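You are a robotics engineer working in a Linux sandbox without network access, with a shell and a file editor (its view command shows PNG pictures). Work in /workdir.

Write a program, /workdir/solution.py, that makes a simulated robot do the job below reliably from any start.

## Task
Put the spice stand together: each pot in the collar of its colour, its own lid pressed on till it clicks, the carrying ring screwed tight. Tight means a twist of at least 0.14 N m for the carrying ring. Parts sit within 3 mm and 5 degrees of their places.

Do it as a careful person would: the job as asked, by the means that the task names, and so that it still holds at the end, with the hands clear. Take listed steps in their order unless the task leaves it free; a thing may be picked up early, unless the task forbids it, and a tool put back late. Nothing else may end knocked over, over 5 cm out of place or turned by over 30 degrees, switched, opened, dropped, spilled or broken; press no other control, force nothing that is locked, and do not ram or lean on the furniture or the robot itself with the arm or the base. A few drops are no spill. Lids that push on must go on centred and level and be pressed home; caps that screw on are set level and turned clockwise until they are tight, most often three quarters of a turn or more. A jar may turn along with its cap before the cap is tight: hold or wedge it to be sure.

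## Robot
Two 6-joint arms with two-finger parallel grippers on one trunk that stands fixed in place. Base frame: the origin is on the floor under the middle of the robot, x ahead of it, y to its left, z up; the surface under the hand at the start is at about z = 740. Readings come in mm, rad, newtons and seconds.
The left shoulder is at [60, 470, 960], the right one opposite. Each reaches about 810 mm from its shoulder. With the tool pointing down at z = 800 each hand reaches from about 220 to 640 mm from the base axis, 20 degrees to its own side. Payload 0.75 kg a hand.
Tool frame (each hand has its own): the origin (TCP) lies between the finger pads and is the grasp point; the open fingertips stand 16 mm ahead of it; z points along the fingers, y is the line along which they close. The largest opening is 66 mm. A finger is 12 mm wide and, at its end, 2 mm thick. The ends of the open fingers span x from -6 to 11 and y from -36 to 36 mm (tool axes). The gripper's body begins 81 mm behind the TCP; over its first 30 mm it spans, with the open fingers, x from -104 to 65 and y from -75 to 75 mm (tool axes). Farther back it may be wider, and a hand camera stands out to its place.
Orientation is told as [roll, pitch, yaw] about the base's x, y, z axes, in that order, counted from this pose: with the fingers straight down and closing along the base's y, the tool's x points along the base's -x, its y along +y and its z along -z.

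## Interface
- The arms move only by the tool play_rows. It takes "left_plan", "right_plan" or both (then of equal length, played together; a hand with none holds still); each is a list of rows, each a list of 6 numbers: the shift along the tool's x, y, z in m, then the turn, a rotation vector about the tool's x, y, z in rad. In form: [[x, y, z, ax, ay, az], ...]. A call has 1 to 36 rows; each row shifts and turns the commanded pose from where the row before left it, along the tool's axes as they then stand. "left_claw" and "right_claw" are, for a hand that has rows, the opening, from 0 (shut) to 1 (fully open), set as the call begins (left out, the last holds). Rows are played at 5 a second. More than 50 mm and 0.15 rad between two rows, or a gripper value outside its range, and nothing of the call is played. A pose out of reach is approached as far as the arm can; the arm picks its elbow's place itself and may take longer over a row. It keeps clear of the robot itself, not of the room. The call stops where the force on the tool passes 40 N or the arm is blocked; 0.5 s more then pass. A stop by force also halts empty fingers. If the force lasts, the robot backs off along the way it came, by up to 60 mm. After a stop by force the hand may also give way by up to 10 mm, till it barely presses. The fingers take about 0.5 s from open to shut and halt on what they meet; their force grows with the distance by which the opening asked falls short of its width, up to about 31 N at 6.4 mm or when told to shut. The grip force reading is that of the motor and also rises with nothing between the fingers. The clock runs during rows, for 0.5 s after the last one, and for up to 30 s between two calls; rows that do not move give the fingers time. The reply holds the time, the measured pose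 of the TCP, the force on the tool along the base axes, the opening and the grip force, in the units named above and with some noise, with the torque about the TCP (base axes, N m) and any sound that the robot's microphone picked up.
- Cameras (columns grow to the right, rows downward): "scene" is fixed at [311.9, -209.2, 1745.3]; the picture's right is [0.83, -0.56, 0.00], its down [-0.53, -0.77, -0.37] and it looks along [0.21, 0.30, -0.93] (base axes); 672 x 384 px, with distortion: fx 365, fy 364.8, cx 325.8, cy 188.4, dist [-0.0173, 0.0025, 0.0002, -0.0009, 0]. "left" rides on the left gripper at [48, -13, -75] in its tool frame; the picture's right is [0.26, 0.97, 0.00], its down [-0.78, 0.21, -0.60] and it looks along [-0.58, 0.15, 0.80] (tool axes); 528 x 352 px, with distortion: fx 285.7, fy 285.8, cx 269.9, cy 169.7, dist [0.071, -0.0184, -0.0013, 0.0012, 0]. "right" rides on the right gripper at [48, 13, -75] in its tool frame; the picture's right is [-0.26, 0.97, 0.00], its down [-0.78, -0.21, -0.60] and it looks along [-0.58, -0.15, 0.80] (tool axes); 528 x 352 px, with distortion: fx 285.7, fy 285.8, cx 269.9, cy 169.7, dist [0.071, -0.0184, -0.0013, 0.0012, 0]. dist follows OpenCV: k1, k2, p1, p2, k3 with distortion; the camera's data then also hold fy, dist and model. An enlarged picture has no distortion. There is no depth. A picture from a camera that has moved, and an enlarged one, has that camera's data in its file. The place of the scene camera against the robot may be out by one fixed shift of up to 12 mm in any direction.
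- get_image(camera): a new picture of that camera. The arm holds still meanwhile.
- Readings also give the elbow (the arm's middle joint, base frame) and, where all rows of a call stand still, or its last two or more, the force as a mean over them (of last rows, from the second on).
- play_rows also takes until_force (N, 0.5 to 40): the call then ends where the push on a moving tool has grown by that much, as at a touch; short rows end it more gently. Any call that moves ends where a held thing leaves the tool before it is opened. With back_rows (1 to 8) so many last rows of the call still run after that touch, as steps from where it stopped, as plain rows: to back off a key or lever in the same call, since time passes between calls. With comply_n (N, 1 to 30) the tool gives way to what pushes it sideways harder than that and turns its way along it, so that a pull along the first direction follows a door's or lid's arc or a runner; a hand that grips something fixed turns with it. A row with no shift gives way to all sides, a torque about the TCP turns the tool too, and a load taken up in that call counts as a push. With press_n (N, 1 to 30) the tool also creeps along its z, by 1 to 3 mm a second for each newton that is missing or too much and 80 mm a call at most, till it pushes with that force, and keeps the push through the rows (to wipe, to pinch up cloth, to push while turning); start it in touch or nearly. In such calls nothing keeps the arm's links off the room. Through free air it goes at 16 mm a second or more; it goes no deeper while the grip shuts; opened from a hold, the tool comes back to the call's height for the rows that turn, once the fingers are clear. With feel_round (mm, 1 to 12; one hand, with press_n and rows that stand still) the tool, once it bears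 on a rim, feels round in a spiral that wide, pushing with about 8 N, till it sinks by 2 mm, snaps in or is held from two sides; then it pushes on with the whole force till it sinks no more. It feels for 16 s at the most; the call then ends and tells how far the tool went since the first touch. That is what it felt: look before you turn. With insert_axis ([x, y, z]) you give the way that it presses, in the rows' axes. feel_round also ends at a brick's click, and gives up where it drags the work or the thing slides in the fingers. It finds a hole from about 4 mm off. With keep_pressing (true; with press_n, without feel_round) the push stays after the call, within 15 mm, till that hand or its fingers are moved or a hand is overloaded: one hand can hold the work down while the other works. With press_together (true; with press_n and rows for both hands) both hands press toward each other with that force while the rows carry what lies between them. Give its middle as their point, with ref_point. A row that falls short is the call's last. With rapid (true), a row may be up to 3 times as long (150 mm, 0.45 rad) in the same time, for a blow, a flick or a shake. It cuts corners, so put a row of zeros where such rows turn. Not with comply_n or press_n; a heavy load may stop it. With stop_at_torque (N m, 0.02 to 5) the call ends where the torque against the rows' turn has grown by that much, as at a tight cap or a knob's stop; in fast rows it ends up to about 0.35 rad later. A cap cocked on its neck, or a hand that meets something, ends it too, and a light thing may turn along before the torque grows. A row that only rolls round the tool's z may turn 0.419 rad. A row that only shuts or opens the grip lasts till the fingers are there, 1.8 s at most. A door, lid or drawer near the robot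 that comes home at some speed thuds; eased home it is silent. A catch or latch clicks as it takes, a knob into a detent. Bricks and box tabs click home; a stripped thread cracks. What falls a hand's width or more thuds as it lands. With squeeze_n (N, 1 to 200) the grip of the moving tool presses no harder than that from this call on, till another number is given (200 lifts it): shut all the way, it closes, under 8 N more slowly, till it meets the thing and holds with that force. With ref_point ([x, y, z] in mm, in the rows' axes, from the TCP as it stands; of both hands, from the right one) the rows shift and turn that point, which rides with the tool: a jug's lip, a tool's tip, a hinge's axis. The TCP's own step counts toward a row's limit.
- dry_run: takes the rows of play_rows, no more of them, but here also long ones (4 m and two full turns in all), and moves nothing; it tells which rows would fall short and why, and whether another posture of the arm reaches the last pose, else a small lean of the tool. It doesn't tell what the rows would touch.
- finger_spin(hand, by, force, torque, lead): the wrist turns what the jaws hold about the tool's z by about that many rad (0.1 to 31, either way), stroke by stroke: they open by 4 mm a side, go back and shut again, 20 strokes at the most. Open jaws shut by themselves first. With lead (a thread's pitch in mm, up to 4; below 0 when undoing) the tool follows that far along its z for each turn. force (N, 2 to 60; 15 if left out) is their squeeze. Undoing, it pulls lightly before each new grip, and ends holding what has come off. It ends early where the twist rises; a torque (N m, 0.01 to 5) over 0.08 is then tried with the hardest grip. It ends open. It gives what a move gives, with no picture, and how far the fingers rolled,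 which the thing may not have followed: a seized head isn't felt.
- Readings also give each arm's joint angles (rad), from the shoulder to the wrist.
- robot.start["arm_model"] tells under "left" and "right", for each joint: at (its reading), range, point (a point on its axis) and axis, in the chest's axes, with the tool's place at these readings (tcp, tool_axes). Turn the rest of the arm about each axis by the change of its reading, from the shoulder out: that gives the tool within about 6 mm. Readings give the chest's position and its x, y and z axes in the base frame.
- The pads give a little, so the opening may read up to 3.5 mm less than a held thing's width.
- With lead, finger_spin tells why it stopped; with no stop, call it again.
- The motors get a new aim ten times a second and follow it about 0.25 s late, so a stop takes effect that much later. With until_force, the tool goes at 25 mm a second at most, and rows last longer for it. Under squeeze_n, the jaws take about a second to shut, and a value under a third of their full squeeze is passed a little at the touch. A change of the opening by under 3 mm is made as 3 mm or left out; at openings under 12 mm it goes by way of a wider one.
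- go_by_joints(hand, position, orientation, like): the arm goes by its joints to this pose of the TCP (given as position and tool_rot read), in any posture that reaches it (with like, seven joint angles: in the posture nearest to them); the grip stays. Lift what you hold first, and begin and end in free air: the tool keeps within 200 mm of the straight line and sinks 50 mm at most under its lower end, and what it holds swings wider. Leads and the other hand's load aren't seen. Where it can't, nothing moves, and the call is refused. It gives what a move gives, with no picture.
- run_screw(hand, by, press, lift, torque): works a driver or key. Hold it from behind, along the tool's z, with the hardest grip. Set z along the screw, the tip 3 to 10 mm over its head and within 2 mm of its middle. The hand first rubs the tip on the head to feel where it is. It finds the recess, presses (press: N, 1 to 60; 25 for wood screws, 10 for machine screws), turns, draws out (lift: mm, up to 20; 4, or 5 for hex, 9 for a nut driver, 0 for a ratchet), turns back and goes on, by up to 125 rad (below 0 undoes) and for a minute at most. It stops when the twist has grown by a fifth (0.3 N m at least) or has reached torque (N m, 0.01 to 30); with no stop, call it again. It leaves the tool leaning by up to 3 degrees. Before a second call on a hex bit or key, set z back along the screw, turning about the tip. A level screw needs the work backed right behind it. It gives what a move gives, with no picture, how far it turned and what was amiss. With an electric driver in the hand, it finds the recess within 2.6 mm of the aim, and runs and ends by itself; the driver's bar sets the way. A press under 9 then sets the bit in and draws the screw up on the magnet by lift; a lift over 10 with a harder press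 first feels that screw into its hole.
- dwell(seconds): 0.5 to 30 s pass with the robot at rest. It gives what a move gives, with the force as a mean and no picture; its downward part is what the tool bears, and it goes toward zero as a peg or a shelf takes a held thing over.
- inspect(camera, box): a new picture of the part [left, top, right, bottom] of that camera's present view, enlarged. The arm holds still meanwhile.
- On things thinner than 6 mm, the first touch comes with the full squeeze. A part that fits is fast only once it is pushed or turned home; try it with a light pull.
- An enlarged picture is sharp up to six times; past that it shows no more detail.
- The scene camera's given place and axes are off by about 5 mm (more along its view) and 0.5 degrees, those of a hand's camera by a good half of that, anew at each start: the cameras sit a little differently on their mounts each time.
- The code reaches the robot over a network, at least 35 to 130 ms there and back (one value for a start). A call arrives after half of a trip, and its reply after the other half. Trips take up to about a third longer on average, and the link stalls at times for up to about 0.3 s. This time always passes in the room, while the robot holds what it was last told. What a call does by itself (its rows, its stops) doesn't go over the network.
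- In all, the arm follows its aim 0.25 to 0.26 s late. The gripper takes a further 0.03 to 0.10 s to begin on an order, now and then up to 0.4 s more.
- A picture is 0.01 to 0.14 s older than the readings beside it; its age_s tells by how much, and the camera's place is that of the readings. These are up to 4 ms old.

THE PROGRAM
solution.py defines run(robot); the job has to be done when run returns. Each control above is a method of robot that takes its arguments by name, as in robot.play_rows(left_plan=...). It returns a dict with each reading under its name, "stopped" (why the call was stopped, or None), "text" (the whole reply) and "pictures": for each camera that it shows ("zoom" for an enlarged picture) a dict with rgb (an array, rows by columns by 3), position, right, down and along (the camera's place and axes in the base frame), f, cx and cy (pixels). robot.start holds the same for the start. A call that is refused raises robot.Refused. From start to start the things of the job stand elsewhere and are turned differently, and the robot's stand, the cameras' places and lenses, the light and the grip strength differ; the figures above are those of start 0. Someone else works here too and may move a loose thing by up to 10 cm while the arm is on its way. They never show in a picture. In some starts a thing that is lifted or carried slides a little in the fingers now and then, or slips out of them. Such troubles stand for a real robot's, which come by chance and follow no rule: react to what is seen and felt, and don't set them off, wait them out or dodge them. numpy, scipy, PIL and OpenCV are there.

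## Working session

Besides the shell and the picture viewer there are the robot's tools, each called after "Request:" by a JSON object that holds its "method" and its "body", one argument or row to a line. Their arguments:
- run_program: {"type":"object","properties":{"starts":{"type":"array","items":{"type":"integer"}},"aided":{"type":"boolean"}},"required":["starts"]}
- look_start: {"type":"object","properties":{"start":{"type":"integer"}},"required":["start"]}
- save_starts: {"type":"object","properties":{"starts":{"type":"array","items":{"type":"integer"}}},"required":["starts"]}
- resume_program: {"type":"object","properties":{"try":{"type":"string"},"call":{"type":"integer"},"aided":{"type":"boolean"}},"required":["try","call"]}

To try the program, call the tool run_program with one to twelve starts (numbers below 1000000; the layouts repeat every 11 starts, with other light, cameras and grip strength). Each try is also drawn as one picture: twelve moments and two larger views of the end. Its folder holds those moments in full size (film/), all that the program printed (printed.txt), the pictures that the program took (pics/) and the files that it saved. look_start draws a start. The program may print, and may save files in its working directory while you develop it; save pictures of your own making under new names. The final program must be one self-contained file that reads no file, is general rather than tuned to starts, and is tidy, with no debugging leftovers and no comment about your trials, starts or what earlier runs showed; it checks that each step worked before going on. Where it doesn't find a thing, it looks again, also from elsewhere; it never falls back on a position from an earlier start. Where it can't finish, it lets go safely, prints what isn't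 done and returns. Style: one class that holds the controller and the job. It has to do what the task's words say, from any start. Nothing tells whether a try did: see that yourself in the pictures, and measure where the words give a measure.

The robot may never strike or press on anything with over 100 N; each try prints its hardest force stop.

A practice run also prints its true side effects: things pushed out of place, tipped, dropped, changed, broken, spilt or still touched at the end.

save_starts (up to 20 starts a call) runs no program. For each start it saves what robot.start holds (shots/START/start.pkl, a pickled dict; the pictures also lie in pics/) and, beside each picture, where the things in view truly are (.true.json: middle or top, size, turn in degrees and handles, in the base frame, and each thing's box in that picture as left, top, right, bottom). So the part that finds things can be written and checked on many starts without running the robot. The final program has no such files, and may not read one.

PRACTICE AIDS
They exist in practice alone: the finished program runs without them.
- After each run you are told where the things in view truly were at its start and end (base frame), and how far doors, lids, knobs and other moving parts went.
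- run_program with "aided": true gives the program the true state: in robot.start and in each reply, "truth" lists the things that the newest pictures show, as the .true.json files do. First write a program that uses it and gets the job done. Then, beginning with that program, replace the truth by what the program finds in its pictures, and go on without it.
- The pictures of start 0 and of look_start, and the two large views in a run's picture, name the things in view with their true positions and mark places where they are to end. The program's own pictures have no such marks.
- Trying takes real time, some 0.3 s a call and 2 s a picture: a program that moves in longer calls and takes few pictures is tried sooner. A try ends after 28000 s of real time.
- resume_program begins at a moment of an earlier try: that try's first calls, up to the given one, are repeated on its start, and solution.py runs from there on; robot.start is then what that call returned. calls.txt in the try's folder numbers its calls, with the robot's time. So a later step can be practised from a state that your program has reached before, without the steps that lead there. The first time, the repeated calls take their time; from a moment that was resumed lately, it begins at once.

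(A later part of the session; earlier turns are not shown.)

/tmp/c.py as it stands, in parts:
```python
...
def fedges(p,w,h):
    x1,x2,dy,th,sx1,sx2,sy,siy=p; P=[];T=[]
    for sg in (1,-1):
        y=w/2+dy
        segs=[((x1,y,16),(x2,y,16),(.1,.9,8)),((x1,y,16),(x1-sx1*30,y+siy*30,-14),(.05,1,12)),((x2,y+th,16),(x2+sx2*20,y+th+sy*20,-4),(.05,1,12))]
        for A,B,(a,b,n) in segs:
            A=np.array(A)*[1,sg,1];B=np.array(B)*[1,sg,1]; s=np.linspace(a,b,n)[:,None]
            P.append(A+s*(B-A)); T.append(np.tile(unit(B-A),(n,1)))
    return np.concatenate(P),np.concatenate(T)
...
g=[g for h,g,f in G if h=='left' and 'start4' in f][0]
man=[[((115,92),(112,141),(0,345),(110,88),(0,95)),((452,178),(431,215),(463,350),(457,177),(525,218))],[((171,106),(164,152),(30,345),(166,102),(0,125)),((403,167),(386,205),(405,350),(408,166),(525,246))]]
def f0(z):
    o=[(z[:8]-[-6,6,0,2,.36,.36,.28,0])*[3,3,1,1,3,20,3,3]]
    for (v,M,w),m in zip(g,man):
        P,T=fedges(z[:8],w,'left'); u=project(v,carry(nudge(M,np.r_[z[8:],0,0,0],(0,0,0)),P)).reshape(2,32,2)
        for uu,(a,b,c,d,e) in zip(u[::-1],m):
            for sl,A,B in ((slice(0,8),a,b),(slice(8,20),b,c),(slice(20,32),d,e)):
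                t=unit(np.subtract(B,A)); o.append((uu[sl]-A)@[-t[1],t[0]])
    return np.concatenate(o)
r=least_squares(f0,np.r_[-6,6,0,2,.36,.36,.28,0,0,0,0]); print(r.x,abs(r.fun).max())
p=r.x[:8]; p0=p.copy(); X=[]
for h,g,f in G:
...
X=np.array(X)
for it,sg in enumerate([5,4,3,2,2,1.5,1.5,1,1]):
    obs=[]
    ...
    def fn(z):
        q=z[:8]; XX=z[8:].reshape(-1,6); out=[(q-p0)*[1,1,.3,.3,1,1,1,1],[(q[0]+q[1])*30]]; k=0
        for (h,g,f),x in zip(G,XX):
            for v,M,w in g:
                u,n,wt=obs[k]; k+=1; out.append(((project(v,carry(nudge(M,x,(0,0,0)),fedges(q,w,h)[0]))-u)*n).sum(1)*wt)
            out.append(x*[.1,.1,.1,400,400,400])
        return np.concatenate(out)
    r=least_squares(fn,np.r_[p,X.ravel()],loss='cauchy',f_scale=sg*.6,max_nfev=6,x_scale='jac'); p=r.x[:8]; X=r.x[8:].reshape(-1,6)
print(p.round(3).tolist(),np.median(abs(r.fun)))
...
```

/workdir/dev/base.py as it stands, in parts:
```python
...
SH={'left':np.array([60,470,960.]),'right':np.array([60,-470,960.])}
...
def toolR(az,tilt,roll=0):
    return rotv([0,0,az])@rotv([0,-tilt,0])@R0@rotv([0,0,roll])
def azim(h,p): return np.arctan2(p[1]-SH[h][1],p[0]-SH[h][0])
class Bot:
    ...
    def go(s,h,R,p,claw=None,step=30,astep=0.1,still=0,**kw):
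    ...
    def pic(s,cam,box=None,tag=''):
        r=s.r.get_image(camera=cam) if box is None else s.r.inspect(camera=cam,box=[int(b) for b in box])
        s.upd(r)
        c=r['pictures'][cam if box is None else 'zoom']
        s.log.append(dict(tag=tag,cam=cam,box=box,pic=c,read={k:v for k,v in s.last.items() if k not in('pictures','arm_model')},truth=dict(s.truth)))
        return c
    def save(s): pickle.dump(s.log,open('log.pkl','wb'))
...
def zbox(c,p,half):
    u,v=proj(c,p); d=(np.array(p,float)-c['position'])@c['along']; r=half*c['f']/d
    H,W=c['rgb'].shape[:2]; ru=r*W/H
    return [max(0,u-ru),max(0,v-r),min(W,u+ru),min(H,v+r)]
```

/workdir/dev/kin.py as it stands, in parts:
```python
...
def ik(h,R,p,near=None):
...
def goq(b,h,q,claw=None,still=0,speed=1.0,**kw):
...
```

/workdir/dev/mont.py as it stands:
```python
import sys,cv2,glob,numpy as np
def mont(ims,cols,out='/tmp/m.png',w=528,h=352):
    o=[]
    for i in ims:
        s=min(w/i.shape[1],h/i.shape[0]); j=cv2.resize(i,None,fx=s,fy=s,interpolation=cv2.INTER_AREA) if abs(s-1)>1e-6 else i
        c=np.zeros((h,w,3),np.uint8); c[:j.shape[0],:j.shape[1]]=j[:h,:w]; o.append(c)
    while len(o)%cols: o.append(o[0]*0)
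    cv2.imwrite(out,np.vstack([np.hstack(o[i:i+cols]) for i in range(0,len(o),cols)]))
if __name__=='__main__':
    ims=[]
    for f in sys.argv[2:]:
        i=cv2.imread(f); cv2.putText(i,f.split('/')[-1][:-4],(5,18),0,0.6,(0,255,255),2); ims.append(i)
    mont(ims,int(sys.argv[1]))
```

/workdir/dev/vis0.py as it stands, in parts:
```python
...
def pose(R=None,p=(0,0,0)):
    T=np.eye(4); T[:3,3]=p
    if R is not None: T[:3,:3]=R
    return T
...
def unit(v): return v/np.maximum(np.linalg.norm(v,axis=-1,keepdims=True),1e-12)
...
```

View /tmp/m.png

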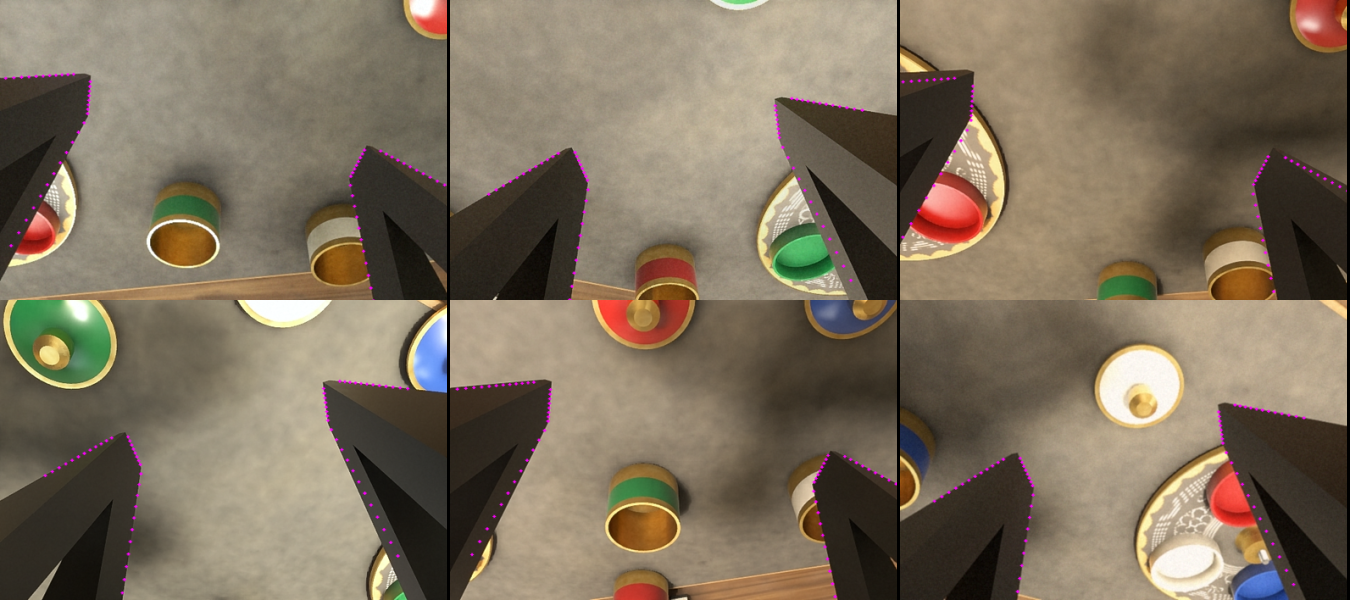

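```bash
cd /workdir; python3 - <<'E'
s=open('/tmp/c.py').read()
s=s.replace("    x1,x2,dy,th,sx1,sx2,sy,siy=p; P=[];T=[]\n    for sg in (1,-1):\n","    P=[];T=[]\n    for sg in (1,-1):\n        x1,x2,dy,th,sx1,sx2,sy,siy=p[:8] if sg>0 else p[8:]\n")
s=s.replace("o=[(z[:8]-[-6,6,0,2,.36,.36,.28,0])*[3,3,1,1,3,20,3,3]]","o=[(z[:16]-[-3,8,0,2,.36,.36,.28,0]*2)*([1,1,1,1,3,3,3,3]*2)*.3,z[16:]*.1]")
s=s.replace("fedges(z[:8],w,'left')","fedges(z[:16],w,'left')").replace("np.r_[z[8:],0,0,0]","np.r_[z[16:],0,0,0]").replace("np.r_[-6,6,0,2,.36,.36,.28,0,0,0,0]","np.r_[[-3,8,0,2,.36,.36,.28,0]*2,0,0,0]").replace("p=r.x[:8]; p0","p=r.x[:16]; p0")
s=s.replace("q=z[:8]; XX=z[8:].reshape(-1,6); out=[(q-p0)*[1,1,.3,.3,1,1,1,1],[(q[0]+q[1])*30]]","q=z[:16]; XX=z[16:].reshape(-1,6); out=[(q-p0)*.3]").replace("p=r.x[:8]; X=r.x[8:]","p=r.x[:16]; X=r.x[16:]").replace("400,400,400","150,150,150")
open('/tmp/c.py','w').write(s)
E
python3 /tmp/c.py | tail -15
```

```text
[66.0, 45.9]
[-2.21  8.25 -0.24 -2.68  0.07  0.31 -0.11 -0.1  -2.36  7.8  -0.4   1.1  -2.79  0.25  0.31 -1.    3.5  -0.97 -3.17] 2.8393395171042553
[-1.926, 8.49, 0.332, -2.868, 0.231, 0.349, -0.067, 0.012, 6.461, 6.488, -0.163, 3.933, -1.163, 0.198, 0.436, -0.762] 0.191519947863741
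left start1 [0.71 0.18 3.1 ] [-0.23 -1.07  0.56]
right start1 [-0.33  0.66 -2.92] [0.56 0.79 1.25]
left start2 [ 3.69 -1.31 -3.84] [-0.06 -0.96  0.55]
right start2 [2.35 0.5  1.5 ] [0.23 0.96 0.07]
left start3 [0.95 2.97 1.3 ] [ 0.02 -0.39  0.28]
right start3 [-0.81 -0.28 -2.84] [0.19 0.05 0.62]
left start4 [ 3.06  3.1  -1.51] [ 0.01 -1.49  0.59]
right start4 [ 3.3  -2.67  2.52] [-0.21 -0.75  0.03]
left start5 [-2.65 -1.91  2.35] [-0.54 -0.72 -0.24]
right start5 [ 1.59  2.71 -0.35] [1.18 1.06 1.03]
left start6 [1.61 0.31 5.18] [ 0.01 -1.81 -0.14]
right start6 [-2.8   2.63  3.57] [0.07 1.3  0.08]
```

```bash
cd /workdir; python3 - <<'E'
s=open('/tmp/c.py').read()
s=s.replace("(30,345)","(75,350)")
s=s.replace("print(r.x,abs(r.fun).max())","print(r.x,abs(r.fun).max())").replace("([1,1,1,1,3,3,3,3]*2)*.3","([1,1,1,1,10,10,10,10]*2)")
open('/tmp/c.py','w').write(s)
E
python3 /tmp/c.py | tail -14
```

```text
[-2.23  7.55 -0.55 -0.79  0.1   0.28 -0.02 -0.08 -2.63  7.46 -0.49  1.73  0.41  0.26  0.27  0.14  3.58 -0.87 -3.91] 3.01504695591648
[-2.265, 7.805, 0.048, 0.181, 0.315, 0.275, -0.111, 0.081, -2.652, 6.917, -0.176, 3.169, 0.354, 0.189, 0.467, 0.095] 0.2188760622315304
left start1 [0.74 0.09 2.93] [-0.04 -0.13  0.58]
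right start1 [ 0.24  0.99 -3.27] [0.39 1.17 0.36]
left start2 [ 3.71 -1.3  -4.02] [ 0.06 -0.32  0.52]
right start2 [2.26 0.78 1.2 ] [ 0.12  0.64 -0.01]
left start3 [1.   2.84 1.04] [-0.01  0.43  0.19]
right start3 [-0.53 -0.03 -3.22] [0.14 0.27 0.23]
left start4 [ 3.12  3.01 -1.64] [ 0.03 -0.57  0.53]
right start4 [ 3.29 -2.41  2.23] [-0.82 -0.79  0.03]
left start5 [-2.59 -2.13  1.9 ] [-0.04  0.51 -0.07]
right start5 [ 2.1  3.7 -0.4] [ 0.01 -0.11  0.03]
left start6 [1.57 0.13 5.18] [ 0.02 -0.44 -0.15]
right start6 [-2.97  3.15  3.31] [-0.19  0.23  0.1 ]
```

View /tmp/m.png

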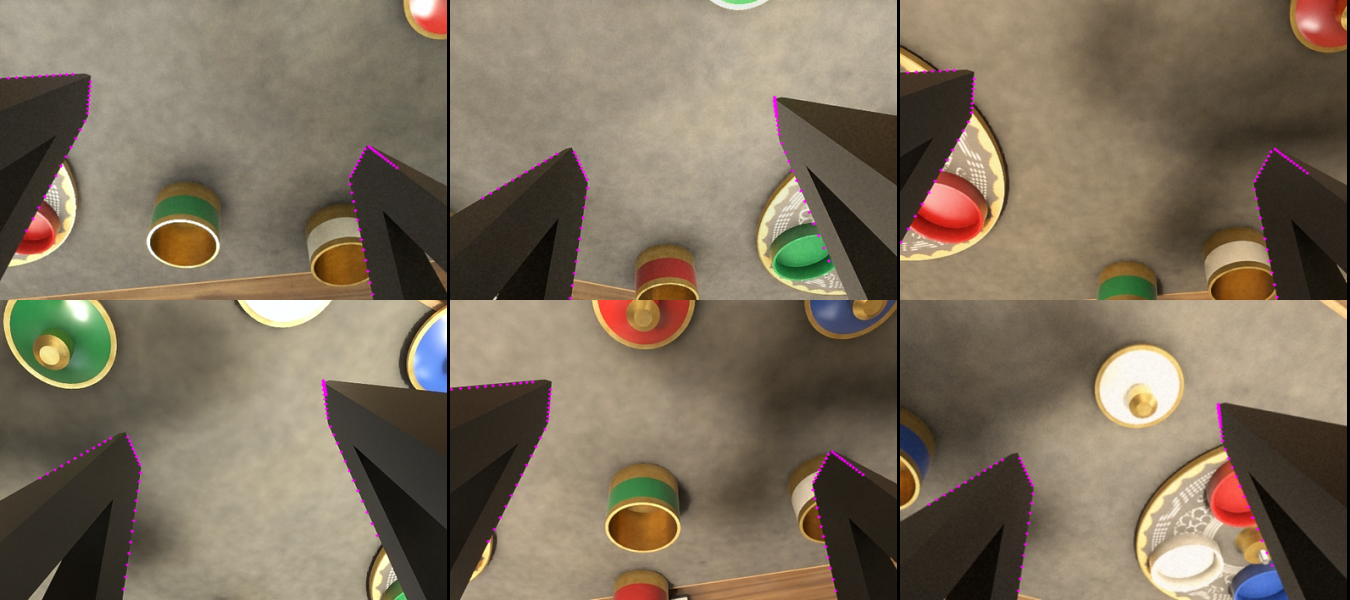

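```bash
cd /workdir; python3 - <<'E'
s=open('/tmp/c.py').read()
s=s.replace("p[:8] if sg>0 else p[8:]","p[:8]").replace("p=r.x[:16]; p0","p=np.array([-2.5,7.5,0,1.8,.33,.26,.28,.085]*2); p0").replace("[5,4,3,2,2,1.5,1.5,1,1]","[5,4,4,3,3,3,2,2,1.5,1.5,1,1]").replace("x*[.1,.1,.1,150,150,150]","x*[.15,.15,.15,100,100,100]")
open('/tmp/c.py','w').write(s)
E
python3 /tmp/c.py | tail -13
```

```text
[-2.385, 7.271, -0.119, 2.762, 0.353, 0.202, 0.435, 0.098, -2.5, 7.5, 0.0, 1.8, 0.33, 0.26, 0.28, 0.085] 0.20124308048028122
left start1 [0.84 0.19 2.77] [-0.2   0.06  0.19]
right start1 [-0.    1.42 -3.62] [0.03 0.17 0.36]
left start2 [ 3.81 -1.23 -4.15] [0.04 0.02 0.12]
right start2 [2.   0.97 0.93] [ 0.44  0.5  -0.03]
left start3 [1.08 2.93 0.85] [ 0.13  0.72 -0.1 ]
right start3 [-0.76  0.28 -3.35] [ 0.1  -0.18  0.19]
left start4 [ 3.25  3.08 -1.75] [ 0.12 -0.18  0.15]
right start4 [ 3.05 -2.37  2.08] [-0.1  -0.61 -0.09]
left start5 [-2.57 -1.92  1.49] [-0.27  0.25 -0.15]
right start5 [ 2.01  3.76 -0.55] [ 0.33  0.19 -0.16]
left start6 [1.63 0.22 5.  ] [ 0.08 -0.19 -0.49]
right start6 [-3.11  3.29  3.17] [-0.09  0.27 -0.01]
```

View /tmp/m.png

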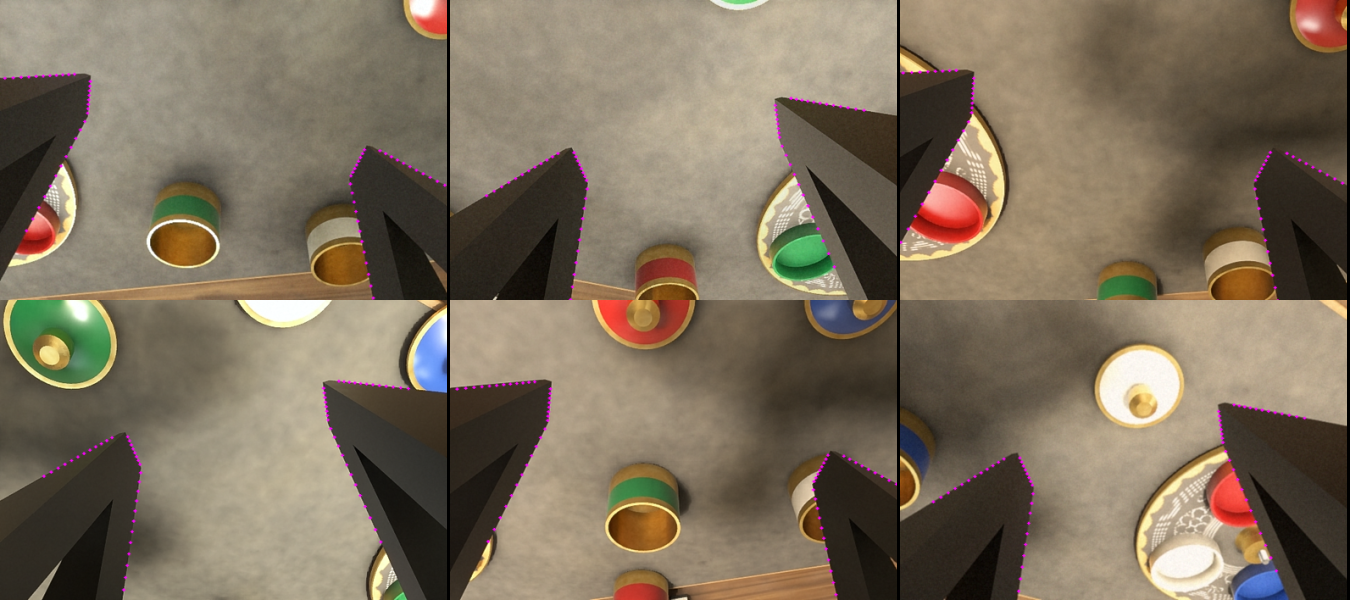

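```bash
cd /workdir; cp /tmp/c.py dev/fit_fingers.py
cat > dev/e6.py <<'E'
def run(robot):
    b=Bot(robot); T=dict(b.truth); rng=np.random.default_rng(1)
    CAM={'left':np.array([48,-13,-75.]),'right':np.array([48,13,-75.])}
    for h in SH:
        o='right' if h=='left' else 'left'; p=SH[o]+[300,0,20]; goq(b,o,ik(o,toolR(0,0),p))
        n=0
        while n<22:
            names=[k for k in T if 'pot' in k and T[k]['tilt']==0]+['round spice stand']*4
            name=names[rng.integers(len(names))]; c=np.array(T[name]['centre']); st='stand' in name
            R=toolR(azim(h,c)+rng.uniform(-.7,.7),rng.uniform(-.1,.7),rng.uniform(-.3,.3))
            d=unit(np.array([-0.45,rng.uniform(-.05,.05),0.89])); p=c-R@(CAM[h]+d*(rng.uniform(200,280) if st else rng.uniform(140,200)))
            q=ik(h,R,p)
            if q is None or q[4]<0.3 or q[2]<0.45 or p[2]<835 or p[0]>640: continue
            b.go(h,b.cmd[h][0],b.cmd[h][1]+[0,0,10]) if b.cmd[h][1][2]<850 else 0
            goq(b,h,q,still=2)
            R,p=b.pose(h); cam=dict(position=p+R@CAM[h],f=285.7,cx=270,cy=170,rgb=np.zeros((352,528)),right=R@[.256*(1 if h=='left' else -1),.967,0],down=R@[-.775,.205*(1 if h=='left' else -1),-.597],along=R@[-.577,.153*(1 if h=='left' else -1),.802])
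            if n==0: b.pic(h,[120,30,420,230],tag='f')
            b.pic(h,zbox(cam,c,100 if st else 50),tag=name); b.log[-1]['cmd']=q; n+=1
        b.go(h,b.cmd[h][0],b.cmd[h][1]+[-60,0,40])
    b.save()
E
cat dev/base.py dev/kin.py dev/vis0.py dev/e6.py > solution.py
```

```text
(no output)
```

Request:
{"method": "run_program", "body": {
  "starts": [15,23,41],
  "aided": true
}}

```text
start 15: the program ran to its end; ended at 131 s after 110 calls; force stops 0; side effects: none; picture: runs/010_start15/film.png
truly, at the start (base frame, mm): round spice stand middle [560.0, 25.0, 766.0], turned -90.0 degrees; red spice pot middle [588.0, 205.0, 769.0], turned 55.0 degrees; green spice pot middle [690.0, 214.0, 769.0], turned -137.0 degrees; blue spice pot middle [530.0, -207.0, 769.0], turned 93.0 degrees; white spice pot middle [600.0, 297.0, 769.0], turned 139.0 degrees; red pot lid middle [430.0, 181.0, 764.0], turned 148.0 degrees; green pot lid middle [487.0, -288.0, 764.0], turned -24.0 degrees; blue pot lid middle [437.0, 281.0, 764.0], turned 49.0 degrees; white pot lid middle [439.0, -178.0, 764.0], turned 57.0 degrees; carrying ring middle [614.0, -292.0, 759.0], turned 154.0 degrees; grey felt board middle [560.0, 25.0, 750.0], turned -90.0 degrees
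truly, at the end (base frame, mm): round spice stand middle [560.0, 25.0, 766.0], turned -90.0 degrees; red spice pot middle [588.0, 205.0, 769.0], turned 55.0 degrees; green spice pot middle [690.0, 214.0, 769.0], turned -137.0 degrees; white spice pot middle [600.0, 297.0, 769.0], turned 139.0 degrees; red pot lid middle [430.0, 181.0, 764.0], turned 148.0 degrees; blue pot lid middle [437.0, 281.0, 764.0], turned 49.0 degrees; white pot lid middle [439.0, -178.0, 764.0], turned 57.0 degrees; carrying ring middle [614.0, -292.0, 759.0], turned 154.0 degrees; grey felt board middle [560.0, 25.0, 750.0], turned -90.0 degrees; leaflet middle [835.0, 25.0, 873.0], turned -90.0 degrees
!! 92.7 None [] (array([ -5.6,  -2.3, -24.8]), array([-1.55,  1.88, -0.19])) [0.73, 0.744, 0.0, 1.316, 0.141, 0.604, -0.248] [0.9, 0.5, -4.0]

start 23: the program ran to its end; ended at 140 s after 114 calls; force stops 0; side effects: none; picture: runs/010_start23/film.png
truly, at the start (base frame, mm): round spice stand middle [546.0, 77.0, 766.0], turned -90.0 degrees; red spice pot middle [648.0, -55.0, 769.0], turned -179.0 degrees; green spice pot middle [600.0, 237.0, 769.0], turned -90.0 degrees; blue spice pot middle [661.0, -231.0, 769.0], turned 118.0 degrees; white spice pot middle [638.0, 343.0, 769.0], turned 145.0 degrees; red pot lid middle [476.0, 398.0, 764.0], turned -120.0 degrees; green pot lid middle [426.0, -110.0, 764.0], turned 110.0 degrees; blue pot lid middle [410.0, 262.0, 764.0], turned 42.0 degrees; white pot lid middle [440.0, -187.0, 764.0], turned -39.0 degrees; carrying ring middle [530.0, -298.0, 758.0], turned 22.0 degrees; grey felt board middle [546.0, 77.0, 750.0], turned -90.0 degrees
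truly, at the end (base frame, mm): round spice stand middle [546.0, 77.0, 766.0], turned -90.0 degrees; red spice pot middle [648.0, -55.0, 769.0], turned -179.0 degrees; green spice pot middle [600.0, 237.0, 769.0], turned -90.0 degrees; blue spice pot middle [661.0, -231.0, 769.0], turned 118.0 degrees; white spice pot middle [638.0, 343.0, 769.0], turned 145.0 degrees; red pot lid middle [476.0, 398.0, 764.0], turned -120.0 degrees; green pot lid middle [426.0, -110.0, 764.0], turned 110.0 degrees; blue pot lid middle [410.0, 262.0, 764.0], turned 42.0 degrees; white pot lid middle [440.0, -187.0, 764.0], turned -39.0 degrees; carrying ring middle [530.0, -298.0, 758.0], turned 22.0 degrees; grey felt board middle [546.0, 77.0, 750.0], turned -90.0 degrees
!! 82.2 None [] (array([ -5.61,  -0.57, -24.7 ]), array([-1.38,  1.88,  0.18])) [0.796, 0.845, 0.0, 1.121, 0.133, 0.696, -0.234] [3.1, 3.1, -4.2]

start 41: the program ran to its end; ended at 128 s after 111 calls; force stops 0; side effects: none; picture: runs/010_start41/film.png
truly, at the start (base frame, mm): round spice stand middle [537.0, 50.0, 766.0], turned -92.0 degrees; red spice pot middle [638.0, -129.0, 769.0], turned 137.0 degrees; green spice pot middle [596.0, 208.0, 769.0], turned -92.0 degrees; blue spice pot middle [636.0, -282.0, 769.0], turned -171.0 degrees; white spice pot middle [543.0, 285.0, 769.0], turned 3.0 degrees; red pot lid middle [401.0, 232.0, 764.0], turned -145.0 degrees; green pot lid middle [438.0, -229.0, 764.0], turned -142.0 degrees; blue pot lid middle [478.0, 256.0, 764.0], turned -92.0 degrees; white pot lid middle [407.0, -84.0, 764.0], turned -51.0 degrees; carrying ring middle [628.0, -209.0, 759.0], turned 133.0 degrees; grey felt board middle [537.0, 50.0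, 750.0], turned -92.0 degrees
truly, at the end (base frame, mm): round spice stand middle [537.0, 50.0, 766.0], turned -92.0 degrees; red spice pot middle [638.0, -129.0, 769.0], turned 137.0 degrees; green spice pot middle [596.0, 208.0, 769.0], turned -92.0 degrees; blue spice pot middle [636.0, -282.0, 769.0], turned -171.0 degrees; white spice pot middle [543.0, 285.0, 769.0], turned 3.0 degrees; red pot lid middle [401.0, 232.0, 764.0], turned -145.0 degrees; green pot lid middle [438.0, -229.0, 764.0], turned -142.0 degrees; blue pot lid middle [478.0, 256.0, 764.0], turned -92.0 degrees; white pot lid middle [407.0, -84.0, 764.0], turned -51.0 degrees; carrying ring middle [628.0, -209.0, 759.0], turned 133.0 degrees; grey felt board middle [537.0, 50.0, 750.0], turned -92.0 degrees
!! 86.7 None [] (array([ -2.12,  -6.16, -29.  ]), array([-2.57,  1.22,  0.28])) [0.773, 0.757, 0.0, 1.302, 0.119, 0.609, -0.248] [5.3, 5.1, -3.3]
!! 100.4 None [] (array([ -0.74,  -7.98, -31.21]), array([-2.56,  1.05, -0.36])) [0.826, 0.691, 0.0, 1.412, -0.012, 0.553, 0.288] [3.9, 4.4, -3.6]
!! 127.7 None [] (array([  1.92,  -3.63, -27.73]), array([-2.69,  0.3 , -0.26])) [1.168, 0.588, 0.0, 1.37, -0.478, 0.939, 1.199] [4.3, 8.8, -2.6]
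```

```bash
cd /workdir; ls; ls dev runs; cat dev/base.py dev/kin.py
```

```text
dev
pics
runs
shots
solution.py
start0
tt.py
dev:
all0.py
base.py
e1.py
e2.py
e3.py
e4.py
e5.py
e6.py
fit_fingers.py
kin.py
mont.py
shapes0.py
vis0.py
vis1.py

runs:
002_start4
003_start4
004_start4
005_start23
005_start4
005_start5
005_start7
006_start4
007_start4
008_start4
009_start1
009_start2
009_start3
009_start4
009_start5
009_start6
010_start15
010_start23
010_start41
import numpy as np, cv2, pickle, time
from scipy.spatial.transform import Rotation as Rot
np.set_printoptions(precision=2,suppress=True,linewidth=160)
R0=np.diag([-1.,1,-1])
SH={'left':np.array([60,470,960.]),'right':np.array([60,-470,960.])}
def rotv(v): return Rot.from_rotvec(v).as_matrix()
def logR(R): return Rot.from_matrix(R).as_rotvec()
def rpy2R(r): return Rot.from_euler('xyz',r).as_matrix()@R0
def R2rpy(R): return Rot.from_matrix(R@R0.T).as_euler('xyz')
def toolR(az,tilt,roll=0):
    return rotv([0,0,az])@rotv([0,-tilt,0])@R0@rotv([0,0,roll])
def azim(h,p): return np.arctan2(p[1]-SH[h][1],p[0]-SH[h][0])
class Bot:
    def __init__(s,robot):
        s.r=robot; s.last=robot.start; s.log=[]
        s.cmd={h:s.pose(h) for h in SH}
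        s.truth={t['name']:t for t in robot.start.get('truth',[])}
    def pose(s,h): return rpy2R(s.last[h+'_tool_rot']),np.array(s.last[h+'_position'],float)
    def upd(s,r):
        if 'left_position' in r: s.last=r
        for t in r.get('truth',[]) or []: s.truth[t['name']]=t
        return r
    def rows(s,h,R,p,step=30,astep=0.1,n=None):
        Rc,pc=s.cmd[h]; p=np.array(p,float)
        w=logR(Rc.T@R)
        n=n or max(1,int(np.ceil(max(np.linalg.norm(p-pc)/step,np.linalg.norm(w)/astep))))
        out=[]
        for i in range(n):
            Ri=Rc@rotv(w*i/n)
            out.append(list(Ri.T@(p-pc)/n/1000)+list(w/n))
        return out
    def go(s,h,R,p,claw=None,step=30,astep=0.1,still=0,**kw):
        rows=s.rows(h,R,p,step,astep)+[[0]*6]*still
        for i in range(0,len(rows),36):
            a={h+'_plan':[[float(x) for x in r] for r in rows[i:i+36]]}
            if claw is not None: a[h+'_claw']=claw
            r=s.upd(s.r.play_rows(**a,**kw))
        s.cmd[h]=(R,np.array(p,float))
        extra=[l for l in r['text'].split('\n') if not l.startswith(('time','left_','right_','chest','left joints','right joints'))]
        if extra or r['stopped'] or np.linalg.norm(s.err(h)[0])>25: print('!!',r['time'],r['stopped'],extra,s.err(h),r[h+'_joint angles'],r[h+'_wrist_force'])
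        if r['stopped']: s.cmd[h]=s.pose(h)
        return r
    def err(s,h):
        R,p=s.pose(h); Rc,pc=s.cmd[h]
        return p-pc,np.degrees(logR(R@Rc.T))
    def pic(s,cam,box=None,tag=''):
        r=s.r.get_image(camera=cam) if box is None else s.r.inspect(camera=cam,box=[int(b) for b in box])
        s.upd(r)
        c=r['pictures'][cam if box is None else 'zoom']
        s.log.append(dict(tag=tag,cam=cam,box=box,pic=c,read={k:v for k,v in s.last.items() if k not in('pictures','arm_model')},truth=dict(s.truth)))
        return c
    def save(s): pickle.dump(s.log,open('log.pkl','wb'))
def proj(c,p):
    d=np.array(p,float)-c['position']
    return np.array([c['cx']+c['f']*d@c['right']/(d@c['along']), c['cy']+c['f']*d@c['down']/(d@c['along'])])
def zbox(c,p,half):
    u,v=proj(c,p); d=(np.array(p,float)-c['position'])@c['along']; r=half*c['f']/d
    H,W=c['rgb'].shape[:2]; ru=r*W/H
    return [max(0,u-ru),max(0,v-r),min(W,u+ru),min(H,v+r)]
L1,L2,L3,OFF=305.94,300.0,200.0,0.1974
SGN={'left':np.array([-1,1,1,-1,1,-1.]),'right':np.ones(6)}
def Rz(a): c,s=np.cos(a),np.sin(a); return np.array([[c,-s,0],[s,c,0],[0,0,1.]])
def Ry(a): c,s=np.cos(a),np.sin(a); return np.array([[c,0,s],[0,1.,0],[-s,0,c]])
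def fk(h,q):
    A=Rz(q[0]); f=q[1]+q[2]
    W=SH[h]+A@np.array([L1*np.sin(q[1]+OFF)+L2*np.sin(f),0,L1*np.cos(q[1]+OFF)+L2*np.cos(f)])
    R=A@Ry(f)@Rz(q[3])@Ry(q[4])@Rz(q[5])
    return R,W+L3*R[:,2]
def wrap(a): return (a+np.pi)%(2*np.pi)-np.pi
def ik(h,R,p,near=None):
    w=p-L3*R[:,2]-SH[h]; d=np.linalg.norm(w)
    c=(d*d-L1*L1-L2*L2)/(2*L1*L2)
    if abs(c)>1: return None
    e=np.arccos(c); q1=np.arctan2(w[1],w[0])
    up=np.arctan2(np.hypot(w[0],w[1]),w[2])-np.arctan2(L2*np.sin(e),L1+L2*np.cos(e))
    q2=up-OFF; q3=e+OFF
    M=(Rz(q1)@Ry(q2+q3)).T@R
    best=None
    for s in (1,-1):
        q5=s*np.arccos(np.clip(M[2,2],-1,1)); q4=np.arctan2(s*M[1,2],s*M[0,2]); q6=np.arctan2(s*M[2,1],-s*M[2,0])
        q=np.array([q1,q2,q3,q4,q5,q6]); cost=abs(q4-(0 if near is None else near[3]))
        if best is None or cost<best[0]: best=cost,q
    return best[1]
def qread(h,r): return np.array(r[h+'_joint angles'])[[0,1,3,4,5,6]]*SGN[h]
def jac(h,q):
    R,p=fk(h,q); J=np.zeros((6,6))
    for i in range(6):
        R2,p2=fk(h,q+1e-6*np.eye(6)[i]); J[:3,i]=(p2-p)/1e-6; J[3:,i]=logR(R2@R.T)/1e-6
    return J
def goq(b,h,q,claw=None,still=0,speed=1.0,**kw):
    Rc,pc=b.cmd[h]; q0=ik(h,Rc,pc,qread(h,b.last))
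    n=1
    while True:
        Ts=[(Rc,pc)]+[fk(h,q0+(q-q0)*(i+1)/n) for i in range(n)]
        rows=[np.r_[A.T@(pb-pa)/1000,logR(A.T@B)] for (A,pa),(B,pb) in zip(Ts[:-1],Ts[1:])]
        if max(max(np.linalg.norm(r[:3])/0.04,np.linalg.norm(r[3:])/0.13) for r in rows)<=speed: break
        n+=1
    rows=[[float(x) for x in r] for r in rows]+[[0]*6]*still
    for i in range(0,len(rows),36):
        a={h+'_plan':rows[i:i+36]}
        if claw is not None: a[h+'_claw']=claw
        r=b.upd(b.r.play_rows(**a,**kw))
    b.cmd[h]=Ts[-1]
    extra=[l for l in r['text'].split('\n') if not l.startswith(('time','left_','right_','chest','left joints','right joints'))]
    if extra or r['stopped']: print('!!',r['time'],r['stopped'],extra,b.err(h),r[h+'_wrist_force'])
    return r
```

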